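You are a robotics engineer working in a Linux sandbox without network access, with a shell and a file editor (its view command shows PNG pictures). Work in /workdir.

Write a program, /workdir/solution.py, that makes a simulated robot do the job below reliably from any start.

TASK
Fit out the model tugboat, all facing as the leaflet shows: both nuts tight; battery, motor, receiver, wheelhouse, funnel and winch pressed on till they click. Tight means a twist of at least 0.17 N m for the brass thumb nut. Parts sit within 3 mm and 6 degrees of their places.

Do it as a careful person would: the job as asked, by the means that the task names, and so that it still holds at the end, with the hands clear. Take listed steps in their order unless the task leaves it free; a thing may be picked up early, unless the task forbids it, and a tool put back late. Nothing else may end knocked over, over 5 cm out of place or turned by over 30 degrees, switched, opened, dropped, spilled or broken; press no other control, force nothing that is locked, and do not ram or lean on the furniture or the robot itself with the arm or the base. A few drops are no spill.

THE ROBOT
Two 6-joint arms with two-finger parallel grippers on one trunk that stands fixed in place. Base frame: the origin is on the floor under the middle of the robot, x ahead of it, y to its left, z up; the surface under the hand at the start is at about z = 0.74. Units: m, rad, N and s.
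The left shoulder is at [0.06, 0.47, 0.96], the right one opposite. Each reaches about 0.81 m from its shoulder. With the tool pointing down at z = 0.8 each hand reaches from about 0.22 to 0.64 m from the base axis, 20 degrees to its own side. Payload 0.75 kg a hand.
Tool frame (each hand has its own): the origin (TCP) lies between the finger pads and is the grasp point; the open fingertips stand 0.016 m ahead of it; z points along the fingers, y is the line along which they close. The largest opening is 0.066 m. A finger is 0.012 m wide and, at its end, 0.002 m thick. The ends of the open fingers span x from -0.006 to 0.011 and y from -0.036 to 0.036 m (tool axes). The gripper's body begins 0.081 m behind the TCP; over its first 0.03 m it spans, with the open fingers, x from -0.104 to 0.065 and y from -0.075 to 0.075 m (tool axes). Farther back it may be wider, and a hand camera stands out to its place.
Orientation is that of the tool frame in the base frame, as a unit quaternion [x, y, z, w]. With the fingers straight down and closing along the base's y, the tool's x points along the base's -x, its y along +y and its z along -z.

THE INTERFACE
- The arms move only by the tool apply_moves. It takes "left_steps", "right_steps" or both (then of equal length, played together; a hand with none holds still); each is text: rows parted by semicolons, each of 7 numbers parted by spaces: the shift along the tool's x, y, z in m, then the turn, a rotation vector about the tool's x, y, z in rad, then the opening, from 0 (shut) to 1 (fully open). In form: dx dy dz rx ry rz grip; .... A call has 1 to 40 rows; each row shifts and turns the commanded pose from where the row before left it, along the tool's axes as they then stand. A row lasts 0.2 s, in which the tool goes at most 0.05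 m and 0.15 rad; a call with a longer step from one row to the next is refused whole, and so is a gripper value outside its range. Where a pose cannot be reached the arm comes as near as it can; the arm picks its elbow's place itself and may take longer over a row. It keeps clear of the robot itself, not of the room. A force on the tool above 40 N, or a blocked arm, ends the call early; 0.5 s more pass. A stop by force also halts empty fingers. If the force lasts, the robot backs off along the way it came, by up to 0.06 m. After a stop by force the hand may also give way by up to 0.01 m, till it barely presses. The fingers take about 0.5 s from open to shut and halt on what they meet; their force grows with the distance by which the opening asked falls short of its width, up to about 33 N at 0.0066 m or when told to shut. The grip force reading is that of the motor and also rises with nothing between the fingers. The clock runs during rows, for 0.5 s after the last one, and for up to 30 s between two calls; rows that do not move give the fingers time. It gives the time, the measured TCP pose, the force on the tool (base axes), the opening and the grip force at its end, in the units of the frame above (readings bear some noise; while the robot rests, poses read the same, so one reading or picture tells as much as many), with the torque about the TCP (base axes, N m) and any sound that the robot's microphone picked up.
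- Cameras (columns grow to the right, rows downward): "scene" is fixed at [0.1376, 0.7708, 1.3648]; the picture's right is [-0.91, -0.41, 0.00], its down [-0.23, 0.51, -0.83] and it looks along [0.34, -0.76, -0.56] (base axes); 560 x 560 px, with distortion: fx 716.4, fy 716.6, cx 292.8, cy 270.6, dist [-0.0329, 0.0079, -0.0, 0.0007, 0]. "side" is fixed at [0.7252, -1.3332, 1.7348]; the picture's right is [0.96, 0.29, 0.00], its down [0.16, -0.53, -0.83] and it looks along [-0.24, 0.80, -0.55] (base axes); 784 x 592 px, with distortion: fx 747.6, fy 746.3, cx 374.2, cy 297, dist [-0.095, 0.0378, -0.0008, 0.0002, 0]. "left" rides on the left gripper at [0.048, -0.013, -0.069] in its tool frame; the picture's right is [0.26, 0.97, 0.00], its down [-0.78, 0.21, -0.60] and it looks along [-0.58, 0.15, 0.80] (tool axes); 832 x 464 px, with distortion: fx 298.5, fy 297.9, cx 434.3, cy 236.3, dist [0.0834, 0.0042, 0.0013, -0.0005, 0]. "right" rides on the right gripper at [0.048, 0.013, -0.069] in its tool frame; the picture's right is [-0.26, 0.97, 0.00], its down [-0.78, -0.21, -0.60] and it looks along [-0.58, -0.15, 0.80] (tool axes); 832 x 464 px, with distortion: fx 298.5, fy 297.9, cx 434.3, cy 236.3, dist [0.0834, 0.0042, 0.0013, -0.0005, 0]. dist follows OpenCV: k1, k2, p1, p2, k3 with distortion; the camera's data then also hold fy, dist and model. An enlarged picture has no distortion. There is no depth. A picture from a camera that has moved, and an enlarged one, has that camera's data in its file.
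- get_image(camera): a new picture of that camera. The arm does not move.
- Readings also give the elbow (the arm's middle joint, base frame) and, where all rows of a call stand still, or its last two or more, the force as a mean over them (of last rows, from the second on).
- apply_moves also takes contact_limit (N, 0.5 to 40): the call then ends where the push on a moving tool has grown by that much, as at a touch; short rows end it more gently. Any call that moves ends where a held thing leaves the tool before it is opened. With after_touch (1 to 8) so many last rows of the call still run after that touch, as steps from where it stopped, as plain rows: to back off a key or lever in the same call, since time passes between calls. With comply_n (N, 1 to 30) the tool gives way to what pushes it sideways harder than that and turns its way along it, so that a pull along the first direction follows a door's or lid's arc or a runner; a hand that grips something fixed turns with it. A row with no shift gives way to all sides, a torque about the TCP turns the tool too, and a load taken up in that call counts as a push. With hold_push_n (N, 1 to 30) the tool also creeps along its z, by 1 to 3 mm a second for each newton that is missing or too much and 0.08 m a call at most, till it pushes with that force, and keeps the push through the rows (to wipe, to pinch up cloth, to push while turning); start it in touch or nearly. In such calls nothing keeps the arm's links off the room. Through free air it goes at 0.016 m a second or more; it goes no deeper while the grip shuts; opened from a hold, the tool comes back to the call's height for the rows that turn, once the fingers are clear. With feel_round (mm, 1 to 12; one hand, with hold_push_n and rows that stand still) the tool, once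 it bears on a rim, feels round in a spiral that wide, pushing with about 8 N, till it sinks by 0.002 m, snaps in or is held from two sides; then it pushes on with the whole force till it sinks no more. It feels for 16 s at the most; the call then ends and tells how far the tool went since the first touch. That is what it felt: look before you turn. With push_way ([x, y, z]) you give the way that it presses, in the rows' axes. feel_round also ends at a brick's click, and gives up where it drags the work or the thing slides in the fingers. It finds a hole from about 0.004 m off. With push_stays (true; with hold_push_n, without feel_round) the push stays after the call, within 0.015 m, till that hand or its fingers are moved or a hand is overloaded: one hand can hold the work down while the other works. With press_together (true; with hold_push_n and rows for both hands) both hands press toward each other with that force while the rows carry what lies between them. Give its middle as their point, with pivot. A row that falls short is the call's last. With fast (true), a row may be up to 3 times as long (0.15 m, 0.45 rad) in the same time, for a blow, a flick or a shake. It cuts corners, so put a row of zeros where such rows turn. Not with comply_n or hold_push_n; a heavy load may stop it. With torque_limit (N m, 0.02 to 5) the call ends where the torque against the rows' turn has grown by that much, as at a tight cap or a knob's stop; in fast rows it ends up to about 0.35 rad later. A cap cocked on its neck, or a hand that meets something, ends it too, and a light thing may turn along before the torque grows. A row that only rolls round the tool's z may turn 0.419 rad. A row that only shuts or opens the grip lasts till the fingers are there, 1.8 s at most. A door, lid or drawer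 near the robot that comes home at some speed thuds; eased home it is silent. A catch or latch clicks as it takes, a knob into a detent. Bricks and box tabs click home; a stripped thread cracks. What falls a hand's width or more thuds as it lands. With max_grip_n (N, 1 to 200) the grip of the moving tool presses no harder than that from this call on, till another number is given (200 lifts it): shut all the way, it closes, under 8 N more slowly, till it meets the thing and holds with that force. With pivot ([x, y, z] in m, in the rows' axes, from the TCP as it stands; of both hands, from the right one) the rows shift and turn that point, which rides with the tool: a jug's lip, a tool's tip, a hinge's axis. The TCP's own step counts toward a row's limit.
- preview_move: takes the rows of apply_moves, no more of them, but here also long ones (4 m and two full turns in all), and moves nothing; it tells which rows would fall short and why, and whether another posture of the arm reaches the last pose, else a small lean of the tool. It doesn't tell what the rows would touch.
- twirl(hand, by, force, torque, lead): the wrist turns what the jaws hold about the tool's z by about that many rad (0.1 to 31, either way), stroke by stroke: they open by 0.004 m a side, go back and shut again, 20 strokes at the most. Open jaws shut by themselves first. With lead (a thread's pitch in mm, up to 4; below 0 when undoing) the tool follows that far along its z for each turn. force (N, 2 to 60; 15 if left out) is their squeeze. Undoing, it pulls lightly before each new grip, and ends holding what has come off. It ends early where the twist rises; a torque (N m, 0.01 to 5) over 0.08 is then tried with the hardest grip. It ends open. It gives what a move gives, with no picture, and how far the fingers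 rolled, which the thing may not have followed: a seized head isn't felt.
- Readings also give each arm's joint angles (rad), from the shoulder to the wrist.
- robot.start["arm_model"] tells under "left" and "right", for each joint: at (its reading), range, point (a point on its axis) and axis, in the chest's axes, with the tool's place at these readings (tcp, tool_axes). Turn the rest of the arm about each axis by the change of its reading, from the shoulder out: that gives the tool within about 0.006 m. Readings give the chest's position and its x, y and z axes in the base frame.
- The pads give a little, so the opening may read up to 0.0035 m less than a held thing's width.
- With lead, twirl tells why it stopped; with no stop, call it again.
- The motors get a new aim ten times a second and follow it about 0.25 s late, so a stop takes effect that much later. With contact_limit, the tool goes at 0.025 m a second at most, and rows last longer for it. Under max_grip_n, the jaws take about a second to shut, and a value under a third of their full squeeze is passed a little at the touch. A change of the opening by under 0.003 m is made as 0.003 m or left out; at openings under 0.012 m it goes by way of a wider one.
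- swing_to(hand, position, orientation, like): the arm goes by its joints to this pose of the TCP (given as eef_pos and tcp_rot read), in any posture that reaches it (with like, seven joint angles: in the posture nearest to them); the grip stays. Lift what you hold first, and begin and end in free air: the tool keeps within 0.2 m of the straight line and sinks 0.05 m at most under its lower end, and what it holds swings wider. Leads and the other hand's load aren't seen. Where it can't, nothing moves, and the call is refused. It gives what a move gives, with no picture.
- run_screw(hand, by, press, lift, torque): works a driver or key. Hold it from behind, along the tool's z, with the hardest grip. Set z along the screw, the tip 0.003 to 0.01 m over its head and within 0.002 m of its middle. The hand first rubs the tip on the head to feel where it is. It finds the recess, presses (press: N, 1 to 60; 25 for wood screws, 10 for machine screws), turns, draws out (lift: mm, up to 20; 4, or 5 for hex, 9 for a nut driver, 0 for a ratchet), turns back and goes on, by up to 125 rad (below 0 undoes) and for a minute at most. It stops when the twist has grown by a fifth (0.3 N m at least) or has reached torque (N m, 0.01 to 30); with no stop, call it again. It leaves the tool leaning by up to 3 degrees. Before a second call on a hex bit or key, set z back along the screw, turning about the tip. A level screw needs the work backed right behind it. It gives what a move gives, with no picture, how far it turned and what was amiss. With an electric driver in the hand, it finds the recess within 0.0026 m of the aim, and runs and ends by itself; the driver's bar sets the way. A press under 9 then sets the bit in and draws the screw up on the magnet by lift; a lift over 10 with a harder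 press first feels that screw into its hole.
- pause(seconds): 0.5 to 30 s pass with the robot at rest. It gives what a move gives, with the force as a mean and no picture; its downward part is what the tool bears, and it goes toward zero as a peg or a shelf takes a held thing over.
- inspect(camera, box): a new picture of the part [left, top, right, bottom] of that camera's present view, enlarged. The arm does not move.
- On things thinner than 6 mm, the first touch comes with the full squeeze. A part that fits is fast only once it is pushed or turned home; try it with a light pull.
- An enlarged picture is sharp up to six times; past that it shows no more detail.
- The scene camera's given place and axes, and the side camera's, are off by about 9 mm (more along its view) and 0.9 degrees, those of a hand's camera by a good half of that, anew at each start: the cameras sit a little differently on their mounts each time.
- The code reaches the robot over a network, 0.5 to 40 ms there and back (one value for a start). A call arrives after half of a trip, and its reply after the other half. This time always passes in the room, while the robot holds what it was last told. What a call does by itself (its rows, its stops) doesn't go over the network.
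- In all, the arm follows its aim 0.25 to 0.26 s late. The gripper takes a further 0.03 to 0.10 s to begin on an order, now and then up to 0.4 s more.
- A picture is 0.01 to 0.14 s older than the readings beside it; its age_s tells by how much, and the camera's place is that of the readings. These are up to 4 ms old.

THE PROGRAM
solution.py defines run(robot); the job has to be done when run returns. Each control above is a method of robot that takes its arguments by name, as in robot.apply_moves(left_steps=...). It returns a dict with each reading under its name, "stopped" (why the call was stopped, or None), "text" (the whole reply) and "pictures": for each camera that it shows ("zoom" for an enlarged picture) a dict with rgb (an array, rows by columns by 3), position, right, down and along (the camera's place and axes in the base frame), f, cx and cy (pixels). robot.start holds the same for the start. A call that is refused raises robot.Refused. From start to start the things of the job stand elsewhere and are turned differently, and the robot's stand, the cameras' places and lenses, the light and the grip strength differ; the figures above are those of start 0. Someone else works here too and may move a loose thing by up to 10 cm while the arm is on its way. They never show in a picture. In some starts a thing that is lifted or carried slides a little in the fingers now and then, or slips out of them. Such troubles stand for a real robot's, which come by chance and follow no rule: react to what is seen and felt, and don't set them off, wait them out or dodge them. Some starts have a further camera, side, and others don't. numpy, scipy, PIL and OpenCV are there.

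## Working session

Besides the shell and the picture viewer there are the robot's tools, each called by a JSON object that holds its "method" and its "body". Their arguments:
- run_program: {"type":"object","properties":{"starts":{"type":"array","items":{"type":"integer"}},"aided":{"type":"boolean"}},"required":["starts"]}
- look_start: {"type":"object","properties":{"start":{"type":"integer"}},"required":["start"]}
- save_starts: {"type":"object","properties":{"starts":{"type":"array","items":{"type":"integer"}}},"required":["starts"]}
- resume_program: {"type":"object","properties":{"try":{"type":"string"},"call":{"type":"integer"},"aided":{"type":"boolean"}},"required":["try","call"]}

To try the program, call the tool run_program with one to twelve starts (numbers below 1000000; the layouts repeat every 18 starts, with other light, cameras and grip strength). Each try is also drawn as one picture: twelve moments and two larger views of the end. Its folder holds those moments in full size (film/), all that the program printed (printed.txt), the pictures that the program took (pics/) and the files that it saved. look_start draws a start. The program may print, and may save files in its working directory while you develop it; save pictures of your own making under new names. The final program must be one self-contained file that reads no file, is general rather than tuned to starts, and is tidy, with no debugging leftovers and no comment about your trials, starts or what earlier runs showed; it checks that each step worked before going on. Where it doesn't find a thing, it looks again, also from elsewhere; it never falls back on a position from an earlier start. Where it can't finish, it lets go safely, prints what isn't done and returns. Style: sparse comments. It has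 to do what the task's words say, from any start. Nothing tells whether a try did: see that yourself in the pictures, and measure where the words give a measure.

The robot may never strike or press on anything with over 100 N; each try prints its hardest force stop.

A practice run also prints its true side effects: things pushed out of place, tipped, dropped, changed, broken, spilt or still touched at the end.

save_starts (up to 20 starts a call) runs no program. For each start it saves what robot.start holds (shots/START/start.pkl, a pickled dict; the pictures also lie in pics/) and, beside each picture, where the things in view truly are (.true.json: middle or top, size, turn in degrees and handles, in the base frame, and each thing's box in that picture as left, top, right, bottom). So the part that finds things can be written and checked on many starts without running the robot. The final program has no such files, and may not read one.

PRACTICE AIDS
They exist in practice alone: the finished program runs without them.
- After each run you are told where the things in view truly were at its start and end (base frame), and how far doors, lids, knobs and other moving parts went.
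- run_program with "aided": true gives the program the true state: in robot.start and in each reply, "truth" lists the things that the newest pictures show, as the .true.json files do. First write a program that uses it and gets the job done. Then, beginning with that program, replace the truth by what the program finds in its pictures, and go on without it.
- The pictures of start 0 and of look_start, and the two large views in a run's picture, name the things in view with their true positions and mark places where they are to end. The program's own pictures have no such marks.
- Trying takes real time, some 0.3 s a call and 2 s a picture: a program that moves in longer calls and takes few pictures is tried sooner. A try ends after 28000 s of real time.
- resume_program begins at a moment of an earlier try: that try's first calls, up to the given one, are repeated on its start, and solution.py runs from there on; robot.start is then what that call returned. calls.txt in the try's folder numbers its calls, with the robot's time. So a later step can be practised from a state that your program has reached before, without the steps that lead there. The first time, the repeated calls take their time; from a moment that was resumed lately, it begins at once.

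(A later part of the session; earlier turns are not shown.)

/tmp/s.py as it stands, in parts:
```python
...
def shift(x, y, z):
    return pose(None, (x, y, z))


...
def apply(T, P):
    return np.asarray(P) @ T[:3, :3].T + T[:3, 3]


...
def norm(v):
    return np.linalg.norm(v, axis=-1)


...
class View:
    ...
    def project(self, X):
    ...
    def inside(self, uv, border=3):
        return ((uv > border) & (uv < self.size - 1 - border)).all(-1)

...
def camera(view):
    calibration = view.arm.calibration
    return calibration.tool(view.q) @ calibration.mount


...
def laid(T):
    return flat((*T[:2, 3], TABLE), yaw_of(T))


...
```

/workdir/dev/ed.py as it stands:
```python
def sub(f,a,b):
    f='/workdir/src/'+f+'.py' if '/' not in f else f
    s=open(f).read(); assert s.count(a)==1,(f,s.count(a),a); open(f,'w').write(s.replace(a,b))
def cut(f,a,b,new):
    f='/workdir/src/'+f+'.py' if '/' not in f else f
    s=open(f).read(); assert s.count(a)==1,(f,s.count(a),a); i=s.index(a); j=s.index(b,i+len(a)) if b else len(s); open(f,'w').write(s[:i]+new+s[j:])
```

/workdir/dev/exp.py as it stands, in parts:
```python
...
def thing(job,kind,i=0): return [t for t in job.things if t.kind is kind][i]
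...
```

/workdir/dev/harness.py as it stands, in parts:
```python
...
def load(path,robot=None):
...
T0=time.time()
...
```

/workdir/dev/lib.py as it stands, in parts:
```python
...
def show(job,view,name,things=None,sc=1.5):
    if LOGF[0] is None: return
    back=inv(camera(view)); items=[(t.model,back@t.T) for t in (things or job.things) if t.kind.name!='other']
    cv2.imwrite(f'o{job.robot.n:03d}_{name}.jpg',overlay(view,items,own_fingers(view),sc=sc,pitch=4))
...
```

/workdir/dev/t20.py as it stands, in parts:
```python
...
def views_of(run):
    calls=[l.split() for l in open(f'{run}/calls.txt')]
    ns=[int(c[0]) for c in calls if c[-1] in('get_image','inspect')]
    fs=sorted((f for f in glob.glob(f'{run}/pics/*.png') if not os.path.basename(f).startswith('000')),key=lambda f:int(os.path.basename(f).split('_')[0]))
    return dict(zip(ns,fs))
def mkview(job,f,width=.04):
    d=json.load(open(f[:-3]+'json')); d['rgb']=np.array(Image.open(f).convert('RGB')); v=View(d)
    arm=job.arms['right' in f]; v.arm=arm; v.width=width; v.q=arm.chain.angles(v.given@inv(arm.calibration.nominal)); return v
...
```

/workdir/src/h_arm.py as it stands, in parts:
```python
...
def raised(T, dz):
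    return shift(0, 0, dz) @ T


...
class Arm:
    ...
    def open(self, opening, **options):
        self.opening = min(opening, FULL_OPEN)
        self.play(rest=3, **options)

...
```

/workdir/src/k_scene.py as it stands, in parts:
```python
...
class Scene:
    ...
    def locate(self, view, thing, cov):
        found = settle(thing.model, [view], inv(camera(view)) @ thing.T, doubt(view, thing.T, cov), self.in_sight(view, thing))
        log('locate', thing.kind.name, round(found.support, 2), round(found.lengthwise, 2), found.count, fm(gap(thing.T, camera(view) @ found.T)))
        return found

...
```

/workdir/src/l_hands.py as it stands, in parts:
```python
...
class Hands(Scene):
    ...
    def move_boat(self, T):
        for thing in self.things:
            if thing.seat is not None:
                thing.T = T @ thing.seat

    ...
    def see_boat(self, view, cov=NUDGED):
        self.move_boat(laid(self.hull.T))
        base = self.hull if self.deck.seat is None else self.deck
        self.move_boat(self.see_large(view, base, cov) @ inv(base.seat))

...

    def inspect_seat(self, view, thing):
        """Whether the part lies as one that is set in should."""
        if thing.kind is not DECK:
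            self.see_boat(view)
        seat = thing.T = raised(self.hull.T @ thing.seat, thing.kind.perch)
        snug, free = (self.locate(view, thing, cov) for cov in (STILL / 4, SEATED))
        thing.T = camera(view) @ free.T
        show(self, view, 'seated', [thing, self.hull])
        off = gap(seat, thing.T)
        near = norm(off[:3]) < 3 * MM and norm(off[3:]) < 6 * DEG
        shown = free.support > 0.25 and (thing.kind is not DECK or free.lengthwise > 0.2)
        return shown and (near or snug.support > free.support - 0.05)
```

```bash
cd /workdir; for s in 56 58 59 66 67 69 54 55; do echo "--- $s snaps $(grep -c snap runs/045_start$s/log.txt) relax $(grep -c relax runs/045_start$s/log.txt)"; grep -E "^(LOST|STUCK|TROUBLE|again|  REFUSED)|thud|crack" runs/045_start$s/log.txt | cut -c1-130; grep TIGHT runs/045_start$s/log.txt | sed -E 's/TIGHT //; s/the torque against the turn//' | cut -c1-100; done; cat src/g_parts.py
```

```text
--- 56 snaps 6 relax 3
LOST the battery is not where it was
None 0.149
stopped in row 3 (left hand): the torque grew by the amount asked; the commanded pose is now the mea
stopped in row 4 (left hand): the torque grew by the amount asked; the commanded pose is now the mea
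--- 58 snaps 6 relax 6
LOST the thumb nut is not where it was
None 0.161
stopped in row 3 (left hand): the torque grew by the amount asked; the commanded pose is now the mea
stopped in row 3 (right hand): the torque grew by the amount asked; the commanded pose is now the me
--- 59 snaps 6 relax 8
TROUBLE it does not go in
stopped in row 3 (left hand): the torque grew by the amount asked; the commanded pose is now the mea
stopped in row 3 (right hand): the torque grew by the amount asked; the commanded pose is now the me
--- 66 snaps 6 relax 4
stopped in row 3 (left hand): the torque grew by the amount asked; the commanded pose is now the mea
None 0.134
stopped in row 3 (right hand): the torque grew by the amount asked; the commanded pose is now the me
--- 67 snaps 6 relax 3
LOST the thumb nut is not where it was
None 0.198
stopped in row 4 (left hand): the torque grew by the amount asked; the commanded pose is now the mea
stopped in row 3 (right hand): the torque grew by the amount asked; the commanded pose is now the me
--- 69 snaps 6 relax 4
stopped in row 3 (left hand): the torque grew by the amount asked; the commanded pose is now the mea
stopped in row 4 (right hand): the torque grew by the amount asked; the commanded pose is now the me
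--- 54 snaps 6 relax 12
stopped in row 3 (left hand): the torque grew by the amount asked; the commanded pose is now the mea
stopped in row 4 (right hand): the torque grew by the amount asked; the commanded pose is now the me
--- 55 snaps 6 relax 14
stopped in row 3 (left hand): the torque grew by the amount asked; the commanded pose is now the mea
None 0.192
stopped in row 3 (right hand): the torque grew by the amount asked; the commanded pose is now the me


# ---------------------------------------------------------------- the parts (mm, z from the foot)

def socket(length, width):
    return box(-length, length, -width, width, -0.02, 1)


def wheelhouse_solids():
    solids = paint(WHITE, box(-19, 19, -19, 19, 0, 32.3), block(-21.6, 21.6, 21.6, 32.3, 35, 1.5))
    solids += paint(FRAME, socket(9.8, 6.7))
    solids += paint(BRASS, roller(39.2, 4.3, -15.7, -6.1, 0.6, 0, 12)) + paint(DOOR, box(18, 19.3, -6.1, 6.1, 1.7, 26.3))
    for c in (-11.5, 0, 11.5):
        solids += paint(DARK, box(-19.3, -18, c - 4.5, c + 4.5, 19.3, 28.6),
                        *(box(c - 4.5, c + 4.5, s * 18, s * 19.3, 19.3, 28.6) for s in (-1, 1)))
    return solids


class Kind:
    """A sort of part. Seats are places in the hull's axes; depth is how far it sinks into one,
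    and perch how much of that is left to press or screw once it is set in.
    A grip is (way of closing in degrees, width, the contact's middle, height of the fingertips).
    A hold, for a part that has tumbled, is (axis of closing, width, the contact's middle).
    Turns are the angles by which it may be turned and look the same."""

    def __init__(self, name, model, seats, depth, grips, holds=(), turns=(0,), clicks=False, perch=0):
        self.name, self.model, self.clicks = name, model, clicks
        self.depth, self.perch = depth * MM, max(perch, clicks) * MM
        self.seats = [shift(*np.multiply(seat, MM)) for seat in seats]
        self.grips, self.holds = grips, holds
        self.turns = np.array([flat((0, 0, 0), turn * DEG) for turn in turns])
        self.round = len(turns) > 2
        self.height = model.high[:, 2].max()
        self.crown = UP * 200 * (1 - model.entry(UP * 200, np.zeros((1, 3)))[0])
        self.radius = norm(model.points[:, :2]).max()
        self.shell = surface(model.points, 10 * MM)
        self.middle = np.average((model.low + model.high) / 2, 0, (model.high - model.low).prod(1))
        self.size = norm(self.shell - self.middle).max()

    def unlike(self, A, B):
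        """Above 1 where two poses of the part are plainly not the same."""
        D = inv(A) @ B @ self.turns
        turn = np.arccos(np.clip((np.trace(D, axis1=1, axis2=2).max() - 2) / 2, -1, 1))
        return max(norm(apply(A, self.middle) - apply(B, self.middle)) / (9 * MM), turn / (20 * DEG))

    def rests(self):
        """The poses that the part can topple into, the upright one first."""
        planes, downs = ConvexHull(self.model.points).equations, [-UP]
        for down in (*np.eye(3), *-np.eye(3)[:2], np.array([0.7, 0, -0.7])):
            for _ in range(12):
                down = planes[(planes[:, :3] @ down / -(planes[:, :3] @ self.middle + planes[:, 3])).argmax(), :3]
            if self.round:
                down = np.array([norm(down[:2]), 0, down[2]])
            alike = self.turns[:, :3, :3] @ down @ np.transpose(downs)
            if (alike if len(self.model.solids) > 1 else abs(alike)).max() < 0.97:
                downs.append(down)
        poses = [pose(turn_onto(down, -UP), UP * (self.model.points @ down).max()) for down in downs[1:]]
        return np.array([np.eye(4)] + [shift(*-apply(T, self.middle)[:2], 0) @ T for T in poses])

    def resting(self):
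        return [self.model] + [self.model.moved(T) for T in self.rests[1:]]


HULL = Kind('hull', hull_model(), [], 0, [(90, 5, (x, y, 75), 67) for x in (-22, 18) for y in (-53.6, 53.6)])
ANY_WAY, TOP_Z = range(0, 360, 15), RIM_Z + ROOF_Z
BAR = Kind('ballast bar', Model(paint(LEAD, box(-22, 22, -7, 7, 0, 16, 1))),
           [(-28, 34, FLOOR_Z), (-28, -34, FLOOR_Z)], 4.8, [(0, 44, (0, 0, 11), 8), (90, 14, (0, 0, 10), 5)],
           [(0, 44, (0, 0, 8)), (1, 14, (0, 0, 8)), (2, 16, (0, 0, 8))], (0, 180))
BATTERY = Kind('battery', Model(paint(YELLOW, block(-28, 28, 15, 0, 28.2, 4))
                                + paint(BLACK, block(12.8, 23.2, 15.15, 10.4, 28.35, 4), *(peg(18, y, 2.2, -0.02, 1, n=12) for y in (-6, 6)))),
               [(-37, 0, FLOOR_Z)], 3.8, [(90, 30, (0, 0, 16), 8), (0, 56, (0, 0, 16), 8)],
               [(0, 56, (0, 0, 14)), (1, 30, (0, 0, 14)), (2, 28, (0, 0, 14))], clicks=True)
MOTOR = Kind('motor', Model(paint(BLACK, box(-17, 17, -13, 13, 0, 11.3), roller(19, 10.3, -21, -17.5, 0.6, 0))
                            + paint(STEEL, roller(19, 12, -18, 18, 3, 0)) + paint(RED, roller(19, 4.05, 18, 31, 0.7, 0, 12))),
             [(37, 0, FLOOR_Z)], 5.7, [(90, 26, (0, 0, 9), 4), (0, 50, (5, 0, 19), 9)],
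             [(0, 52, (5, 0, 19)), (1, 26, (0, 0, 9)), (1, 24, (0, 0, 19)), (2, 31, (0, 0, 15.5))], clicks=True)
SERVO = Kind('servo', Model(paint(BLUE, box(-11.5, 11.5, -6, 6, 0, 21.7), peg(5.5, 0, 4.8, 21.7, 27, 0.6))
                            + paint(WHITE, box(3, 8, -10, 10, 27, 29))),
             [(95.1, 20, FLOOR_Z)], 7.7, [(0, 23, (0, 0, 16), 11), (90, 12, (-6, 0, 15), 10)],
             [(0, 23, (0, 0, 12)), (0, 23, (0, 2, 12)), (0, 23, (0, -2, 12)), (1, 12, (-3, 0, 12)), (2, 22, (-7, 0, 11)), (2, 29, (5, 0, 14.5))])
RECEIVER = Kind('receiver', Model(paint(RED, block(-11, 11, 16, 0, 15.6, 1.5)) + paint(BLACK, box(-5.9, 5.9, -9.9, 9.9, 15, 16))
                                  + paint(DOOR, socket(3.2, 9.2))),
                [(-91, 0, FLOOR_Z)], 5.7, [(90, 32, (0, 0, 9), 4), (0, 22, (0, 0, 9), 4)],
                [(0, 22, (0, 0, 8)), (1, 32, (0, 0, 8)), (2, 16, (0, 0, 8))], (0, 180), True)
DECK = Kind('deck', deck_model(), [(0, 0, RIM_Z)], STUD_TOP - RIM_Z, [(90, 44, (0, 0, 14), 7)])
NUT = Kind('thumb nut', Model(paint(BRASS, lathe((0, 0, 0), [(7, 0), (12.5, 5.5), (12.5, 16)], n=32))
                              + paint(DARK, drum(3.3, -0.02, 16.02))),
           [(x, 0, RIM_Z + PLATE_Z) for x in (-STUD_X, STUD_X)], STUD_TOP - RIM_Z - PLATE_Z,
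           [(90, 25, (0, 0, 10), 5)], [(1, 25, (0, 0, 10)), (2, 16, (0, 0, 8))], ANY_WAY, perch=7)
WHEELHOUSE = Kind('wheelhouse', Model(wheelhouse_solids()), [(-51, 0, TOP_Z)], 8,
                  [(90, 40, (0, 0, 24), 20), (0, 40, (0, 0, 24), 20)],
                  [(0, 40, (0, 0, 18)), (1, 40, (0, 0, 18)), (2, 35, (6, 0, 17.5))], clicks=True)
FUNNEL = Kind('funnel', Model([(drum(13, a, b), colour) for a, b, colour in
                               ((0, 20, ORANGE), (20, 28, WHITE), (28, 34, ORANGE), (34, 42, BLACK))]
                              + paint(DOOR, drum(4.6, -0.02, 1))),
              [(3, 0, TOP_Z)], 8, [(90, 26, (0, 0, 26), 18)], [(1, 26, (0, 0, 21)), (2, 42, (0, 0, 21))], ANY_WAY, True)
WINCH = Kind('winch', Model(paint(BLACK, box(-10, 10, -14, 14, 0, 9.3), *(lathe((0, 0, 16.8), [(9, s * 9.5), (9, s * 11.5)], 1) for s in (-1, 1)))
                            + paint(ROPE, lathe((0, 0, 16.8), [(6, -9.5), (6, 9.5)], 1))),
             [(49.3, 0, TOP_Z)], 8, [(90, 28, (0, 0, 7), 3.5), (0, 20, (0, 0, 7), 3.5)],
             [(0, 20, (0, 0, 8)), (1, 28, (0, 0, 8)), (1, 24, (0, 0, 17)), (2, 24, (0, 0, 12))], (0, 180), True)
KINDS = (BAR, BATTERY, MOTOR, SERVO, RECEIVER, DECK, NUT, WHEELHOUSE, FUNNEL, WINCH)
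SMALL = [kind for kind in KINDS if kind is not DECK]
ON_SIDE = np.abs(BAR.rests[:, 2, 1]).argmax()
```

```bash
cd /workdir; n=$(grep -n "^TROUBLE" runs/045_start59/log.txt | head -1 | cut -d: -f1); sed -n "$((n-75)),$((n+12))p" runs/045_start59/log.txt | grep -v "^   lower" | cut -c1-170
```

```text
shut 0.0433 0.044 [-0.24  0.48 -0.49 -0.07  0.04  0.14]
held deck 0.73 851 [-0.38  0.01 -0.28  0.37 -0.05  0.24] slid 0.73 851 [-0.5   0.02 -0.31  0.36 -0.09  0.25]
onward 0.0 inf 0.03
held deck 0.81 855 [-0.42  0.03 -0.38  0.32 -0.03  0.22] slid 0.82 843 [-0.58  0.04 -0.41  0.31 -0.06  0.22]
== checkpoint over_350 call 350
at [ 0.3   0.37 16.02 -0.28  0.26 -0.37] [ 0.08 -0.02 -0.04]
at [ 0.69  0.85 12.09 -0.12  0.09 -0.06] [-0.02  0.15  1.24]
at [ 1.05  1.07  8.09 -0.04  0.17 -0.07] [-0.14  0.06  2.66]
at [ 1.05  1.07  8.09 -0.04  0.17 -0.07] [-0.14  0.06  2.66]
  #357 apply_moves {'hold_push_n': 5, 'feel_round': 4} | the left tool went since the first touch: [-0.0018, 0.001, -0.0081] stopped in row 2 (left hand): it sank and bea
at [ 1.45 -0.57  0.29  0.42 -2.84  0.32] [ 0.65 -0.46  5.5 ]
pressed 4 [385.6  99.2 846.3] [-0.25  0.59  4.49]
locate deck 0.84 0.38 631 [-2.99 -0.69  0.85  0.19  0.27 -0.25]
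locate deck 0.9 0.66 627 [-4.83 -0.7   0.83  0.37 -0.02 -0.2 ]
locate deck 0.76 0.22 591 [-3.49 -0.31  0.66  0.02  0.26 -0.06]
locate deck 0.89 0.77 596 [-4.97 -0.3   0.27  0.39  0.01 -0.18]
plan deck left w 44 tilt 0 skew 0 cost 0.0 0.0
locate deck 0.91 0.7 638 [-0.44 -0.57  0.68 -0.16 -0.05 -0.02]
shut 0.0433 0.044 [ 0.12  0.36  0.69 -0.15 -0.3  -0.14]
held deck 0.82 861 [-0.11  0.06 -0.48  0.47 -0.   -0.12] slid 0.81 864 [-0.13  0.06 -0.5   0.47 -0.01 -0.12]
onward 0.0 inf 0.01
held deck 0.81 860 [-0.05  0.06 -0.48  0.47  0.   -0.11] slid 0.81 865 [-0.18  0.06 -0.51  0.47 -0.02 -0.11]
== checkpoint over_377 call 377
at [ 0.48 -0.23 14.7   0.1   0.06 -0.11] [ 0.76 -2.07  3.86]
at [ 0.48 -0.23 14.7   0.1   0.06 -0.11] [ 0.33 -1.47  2.97]
at [ 0.48 -0.22 14.6   0.1   0.07  0.06] [ 0.58 -1.62  4.74]
at [ 0.48 -0.22 14.6   0.1   0.07  0.06] [ 0.58 -1.62  4.74]
  #386 apply_moves {'hold_push_n': 5, 'feel_round': 4} | the left tool went since the first touch: [-0.009, -0.0038, 0.0]
at [ 4.46 -9.22 14.6  -0.02  0.07  0.37] [0.21 0.17 5.17]
held deck 0.81 869 [-0.04  0.03 -0.41  0.34 -0.1  -0.06] slid 0.82 863 [-0.19  0.04 -0.44  0.33 -0.13 -0.05]
== checkpoint over_391 call 391
at [-0.14 -0.26 16.19 -0.27  0.22 -0.04] [ 0.01 -0.15 -0.12]
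at [ 0.87  0.37 14.46 -0.19 -0.03 -0.05] [-0.41  0.34  4.98]
at [ 0.87  0.37 14.56 -0.19 -0.03 -0.05] [-0.5   0.65  5.34]
at [ 0.87  0.37 14.56 -0.19 -0.03 -0.05] [-0.5   0.65  5.34]
  #397 apply_moves {'hold_push_n': 5, 'feel_round': 4} | the left tool went since the first touch: [-0.0092, -0.0027, 0.0]
at [ 3.51 -8.59 14.48  0.18  0.13  0.43] [0.37 0.2  5.1 ]
held deck 0.81 866 [-0.08  0.02 -0.35  0.28 -0.23 -0.02] slid 0.82 867 [-0.12  0.02 -0.37  0.28 -0.25 -0.02]
== checkpoint over_402 call 402
at [ 0.3   0.06 17.07 -0.08  0.33 -0.16] [ 0.14 -0.16  0.08]
at [ 1.36  1.21 14.53  0.07 -0.   -0.33] [ 0.36 -0.15  3.5 ]
at [ 1.29  1.07 14.62 -0.01 -0.08 -0.25] [ 0.41 -0.17  5.36]
at [ 1.29  1.07 14.62 -0.01 -0.08 -0.25] [ 0.41 -0.17  5.36]
  #408 apply_moves {'hold_push_n': 5, 'feel_round': 4} | the left tool went since the first touch: [-0.009, -0.0032, 0.0]
at [ 4.44 -7.85 14.66  0.21  0.25  0.47] [0.34 0.22 5.07]
TROUBLE it does not go in
set [ 0.5  -0.02 -0.12  0.05  0.02 -0.15] [-0.04 -0.48  0.54]
plan deck left w 44 tilt 0 skew 0 cost 0.4 0.1
locate hull 0.79 0.73 529 [-5.85 -0.11  0.28  0.13  0.13 -0.03]
locate deck 0.86 0.7 591 [ 0.91  0.46  0.49  0.39 -0.05  0.05]
```

```bash
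cd /workdir; for f in runs/04[235]_start*/log.txt; do awk -v f=${f:5:11} '/^===== deck/{d=1} /^===== thumb/{d=0} d&&/^pressed 4/{c=0;p=1} p&&/^locate deck/{c++; if(c==2){print f,$0;p=0}}' $f; done | cut -c1-100
```

```text
042_start18 locate deck 0.81 571 [-1.56 -1.98  0.81 -0.02  0.53  0.39]
042_start19 locate deck 0.58 605 [-0.99 -5.07  5.31  0.56 -1.62 -1.33]
042_start19 locate deck 0.79 593 [ 0.52 -3.01  0.34  0.11  0.21 -0.33]
042_start20 locate deck 0.84 554 [-3.13 -3.03  0.44  0.18 -0.23  0.27]
042_start21 locate deck 0.82 505 [-0.92 -1.13  0.39  0.57 -0.36  0.2 ]
042_start22 locate deck 0.88 578 [-1.87 -2.32  0.07  0.11  0.17  0.3 ]
042_start23 locate deck 0.87 493 [-1.33 -2.26  0.58  0.34 -0.36 -0.06]
042_start24 locate deck 0.87 520 [ 1.42  2.13  0.47 -0.21 -0.19  0.05]
042_start28 locate deck 0.83 514 [-4.58 -3.92  0.4   0.24 -0.14  0.46]
042_start28 locate deck 0.86 549 [-3.38 -4.51  0.13  0.06  0.37  0.4 ]
042_start28 locate deck 0.86 537 [-1.61 -2.53  0.22 -0.02  0.19  0.37]
043_start20 locate deck 0.41 606 [-0.44  1.48  1.3   3.78 -2.72  0.94]
043_start25 locate deck 0.88 568 [-0.5  -0.34  1.26 -0.23 -0.22  0.04]
043_start26 locate deck 0.88 630 [ 1.08 -0.29  0.95  0.06 -0.07  0.05]
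043_start27 locate deck 0.87 536 [ 0.09  0.12  1.    0.24  0.26 -0.11]
043_start29 locate deck 0.9 623 [ 0.62  1.1   1.13  0.08 -0.13  0.06]
043_start32 locate deck 0.85 665 [-0.07  0.08  0.58  0.02 -0.24  0.05]
043_start34 locate deck 0.88 572 [-0.04 -0.43  0.31  0.26  0.01  0.01]
043_start35 locate deck 0.89 583 [ 0.03 -0.2   1.04  0.16  0.06 -0.  ]
045_start54 locate deck 0.88 0.68 644 [ 0.51  0.03  0.73  0.01 -0.07 -0.09]
045_start55 locate deck 0.9 0.7 661 [-0.18  0.42  1.18 -0.12 -0.26  0.05]
045_start56 locate deck 0.91 0.68 663 [ 0.3   0.49  1.2   0.16 -0.18  0.13]
045_start58 locate deck 0.82 0.64 637 [ 0.19  0.27  0.69  0.3  -0.   -0.09]
045_start59 locate deck 0.9 0.66 627 [-4.83 -0.7   0.83  0.37 -0.02 -0.2 ]
045_start59 locate deck 0.92 0.78 582 [ 0.44 -1.08  0.69  0.49 -0.03 -0.21]
045_start66 locate deck 0.89 0.62 620 [-0.05 -0.19  0.87 -0.02 -0.08 -0.02]
045_start67 locate deck 0.9 0.62 656 [1.21 0.12 0.67 0.01 0.31 0.08]
045_start69 locate deck 0.87 0.72 569 [ 0.25  0.28  0.79  0.01 -0.16  0.03]
```

```bash
cd /workdir; cat > dev/e1.py <<'EOF'
from ed import *
cut('l_hands','''    def inspect_seat(self''',None,'''    def inspect_deck(self, view):
        """The deck lies level on the rim only with both studs through it, and then it shows where the hull is."""
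        seat = self.deck.T = self.hull.T @ self.deck.seat
        found = self.locate(view, self.deck, SLID)
        self.deck.T = camera(view) @ found.T
        show(self, view, 'seated', [self.deck])
        off = gap(seat, self.deck.T)
        down = found.support > 0.4 and found.lengthwise > 0.2 and abs(off[2]) < 3 * MM and norm(off[3:5]) < 1.5 * DEG
        if down:
            self.move_boat(laid(self.deck.T @ inv(self.deck.seat)))
        return down

    def inspect_seat(self, view, thing):
        """Whether the part lies as one that is set in should."""
        if thing.kind is DECK:
            return self.inspect_deck(view)
        self.see_boat(view)
        seat = thing.T = raised(self.hull.T @ thing.seat, thing.kind.perch)
        snug, free = (self.locate(view, thing, cov) for cov in (STILL / 4, SEATED))
        thing.T = camera(view) @ free.T
        show(self, view, 'seated', [thing, self.hull])
        off = gap(seat, thing.T)
        near = norm(off[:3]) < 3 * MM and norm(off[3:]) < 6 * DEG
        return free.support > 0.25 and (near or snug.support > free.support - 0.05)
''')
EOF
cd dev; python3 e1.py; cat > t21.py <<'EOF'
from t20 import *
lib.LOGF[0]=None
for run in sorted(glob.glob('/workdir/runs/045_start*'))+['/workdir/runs/043_start20']:
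    V=views_of(run); ns=sorted(int(f.split('_')[-1][:-4]) for f in glob.glob(run+'/done_*.pkl'))
    for n in ns:
        job=load(f'{run}/done_{n}.pkl')
        if job.deck.done: break
    k=max(c for c in V if c<=n); v=mkview(job,V[k],.066); T0=job.hull.T.copy()
    for d in ((0,0,0),(.006,.003,0),(0,0,-.007)):
        job.move_boat(T0@shift(*d)); print(run[-2:],job.inspect_deck(v),end=' ')
EOF
python3 t21.py
```

```text
locate deck 0.87 0.66 649 [ 0.25 -0.66  0.67  0.07 -0.08 -0.15]
54 True locate deck 0.87 0.63 654 [-5.8  -3.66  0.66  0.06 -0.1  -0.15]
54 True locate deck 0.88 0.7 643 [ 0.3  -0.66  7.67  0.06 -0.06 -0.15]
54 False locate deck 0.9 0.68 663 [-1.32 -0.01  0.6  -0.09 -0.23 -0.05]
55 True locate deck 0.9 0.67 658 [-7.31 -3.02  0.6  -0.08 -0.23 -0.06]
55 True locate deck 0.9 0.69 658 [-1.32 -0.02  7.59 -0.09 -0.23 -0.06]
55 False locate deck 0.91 0.67 660 [ 0.04 -0.2   1.15  0.32 -0.09  0.05]
56 True locate deck 0.9 0.67 657 [-5.83 -3.19  1.16  0.32 -0.06  0.05]
56 True locate deck 0.9 0.67 663 [ 0.1  -0.2   8.15  0.32 -0.07  0.05]
56 False locate deck 0.82 0.67 640 [-0.21  0.21  0.94  0.26 -0.02 -0.05]
58 True locate deck 0.83 0.7 629 [-6.12 -2.79  0.96  0.26  0.01 -0.05]
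58 True locate deck 0.82 0.66 639 [-0.21  0.2   7.94  0.25 -0.01 -0.05]
58 False locate deck 0.92 0.77 580 [-0.64 -0.88  0.93  0.5   0.11 -0.23]
59 True locate deck 0.92 0.78 587 [-6.64 -3.88  0.93  0.51  0.1  -0.24]
59 True locate deck 0.92 0.77 579 [-0.62 -0.88  7.92  0.5   0.1  -0.24]
59 False locate deck 0.88 0.61 617 [ 0.41  0.37  0.38 -0.07  0.05 -0.08]
66 True locate deck 0.88 0.59 621 [-5.57 -2.63  0.38 -0.05  0.05 -0.08]
66 True locate deck 0.88 0.62 619 [ 0.4   0.37  7.37 -0.07  0.06 -0.08]
66 False locate deck 0.89 0.6 657 [0.98 0.6  0.58 0.16 0.29 0.04]
67 True locate deck 0.9 0.64 655 [-4.91 -2.4   0.58  0.15  0.31  0.04]
67 True locate deck 0.89 0.62 661 [1.   0.6  7.57 0.15 0.3  0.04]
67 False locate deck 0.87 0.72 566 [ 0.56 -0.22  0.54 -0.1   0.04  0.07]
69 True locate deck 0.87 0.74 568 [-5.49 -3.22  0.53 -0.08  0.02  0.06]
69 True locate deck 0.87 0.73 561 [ 0.47 -0.22  7.53 -0.08  0.01  0.06]
69 False locate deck 0.39 0.15 685 [ 0.28  1.48  1.96  4.85 -2.54  0.9 ]
20 False locate deck 0.36 0.18 730 [ 2.04 -1.56  2.47  5.06  0.09  2.11]
20 False locate deck 0.35 0.16 717 [ 2.46  1.46  8.76  5.38 -1.9   1.39]
20 False 
```

```bash
cd /workdir; ls v | grep -i leaf; cat > dev/t22.py <<'EOF'
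from t20 import *
import re
ims=[]
for run in sorted(glob.glob('/workdir/runs/045_start*'))+sorted(glob.glob('/workdir/runs/043_start*')):
    k=int(run.split('start')[1]); L=None
    for f in glob.glob(f'/workdir/shots/{k%18}/pics/*.true.json'):
        for t in json.load(open(f))['things']:
            if 'leaflet' in t['name']: L=t
    if L is None: print(k,'none'); continue
    job=load(run+'/found.pkl'); V=views_of(run); best=None
    c=np.array(L['centre']); 
    for n,f in V.items():
        if 'zoom' in f: continue
        v=mkview(job,f); X=apply(inv(camera(v)),c); uv=v.project(X)
        if X[2]>0.05 and v.inside(uv,70):
            d=camera(v)[:3,3]-c; s=(-d[0]*.8+d[2]*.6)/norm(d)**3
            if best is None or s>best[0]: best=s,v,uv,X
    if best is None: print(k,'unseen',L); continue
    _,v,uv,X=best; r=int(0.15*298/X[2]); im=cv2.copyMakeBorder(v.rgb[:,:,::-1],r,r,r,r,0)[int(uv[1]):int(uv[1])+2*r,int(uv[0]):int(uv[0])+2*r]
    ims.append(lab(cv2.resize(im,(380,380),interpolation=cv2.INTER_CUBIC),k))
print(len(ims),L); ims+=[ims[0]*0]*(-len(ims)%4)
cv2.imwrite('/workdir/v/a.png',np.vstack([np.hstack(ims[i:i+4]) for i in range(0,len(ims),4)]))
EOF
cd dev; python3 t22.py | cut -c1-400
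```

```text
leaf.png
54 none
55 none
56 none
58 none
59 none
20 none
25 none
26 none
27 none
29 none
32 none
34 none
35 none
3 None
```

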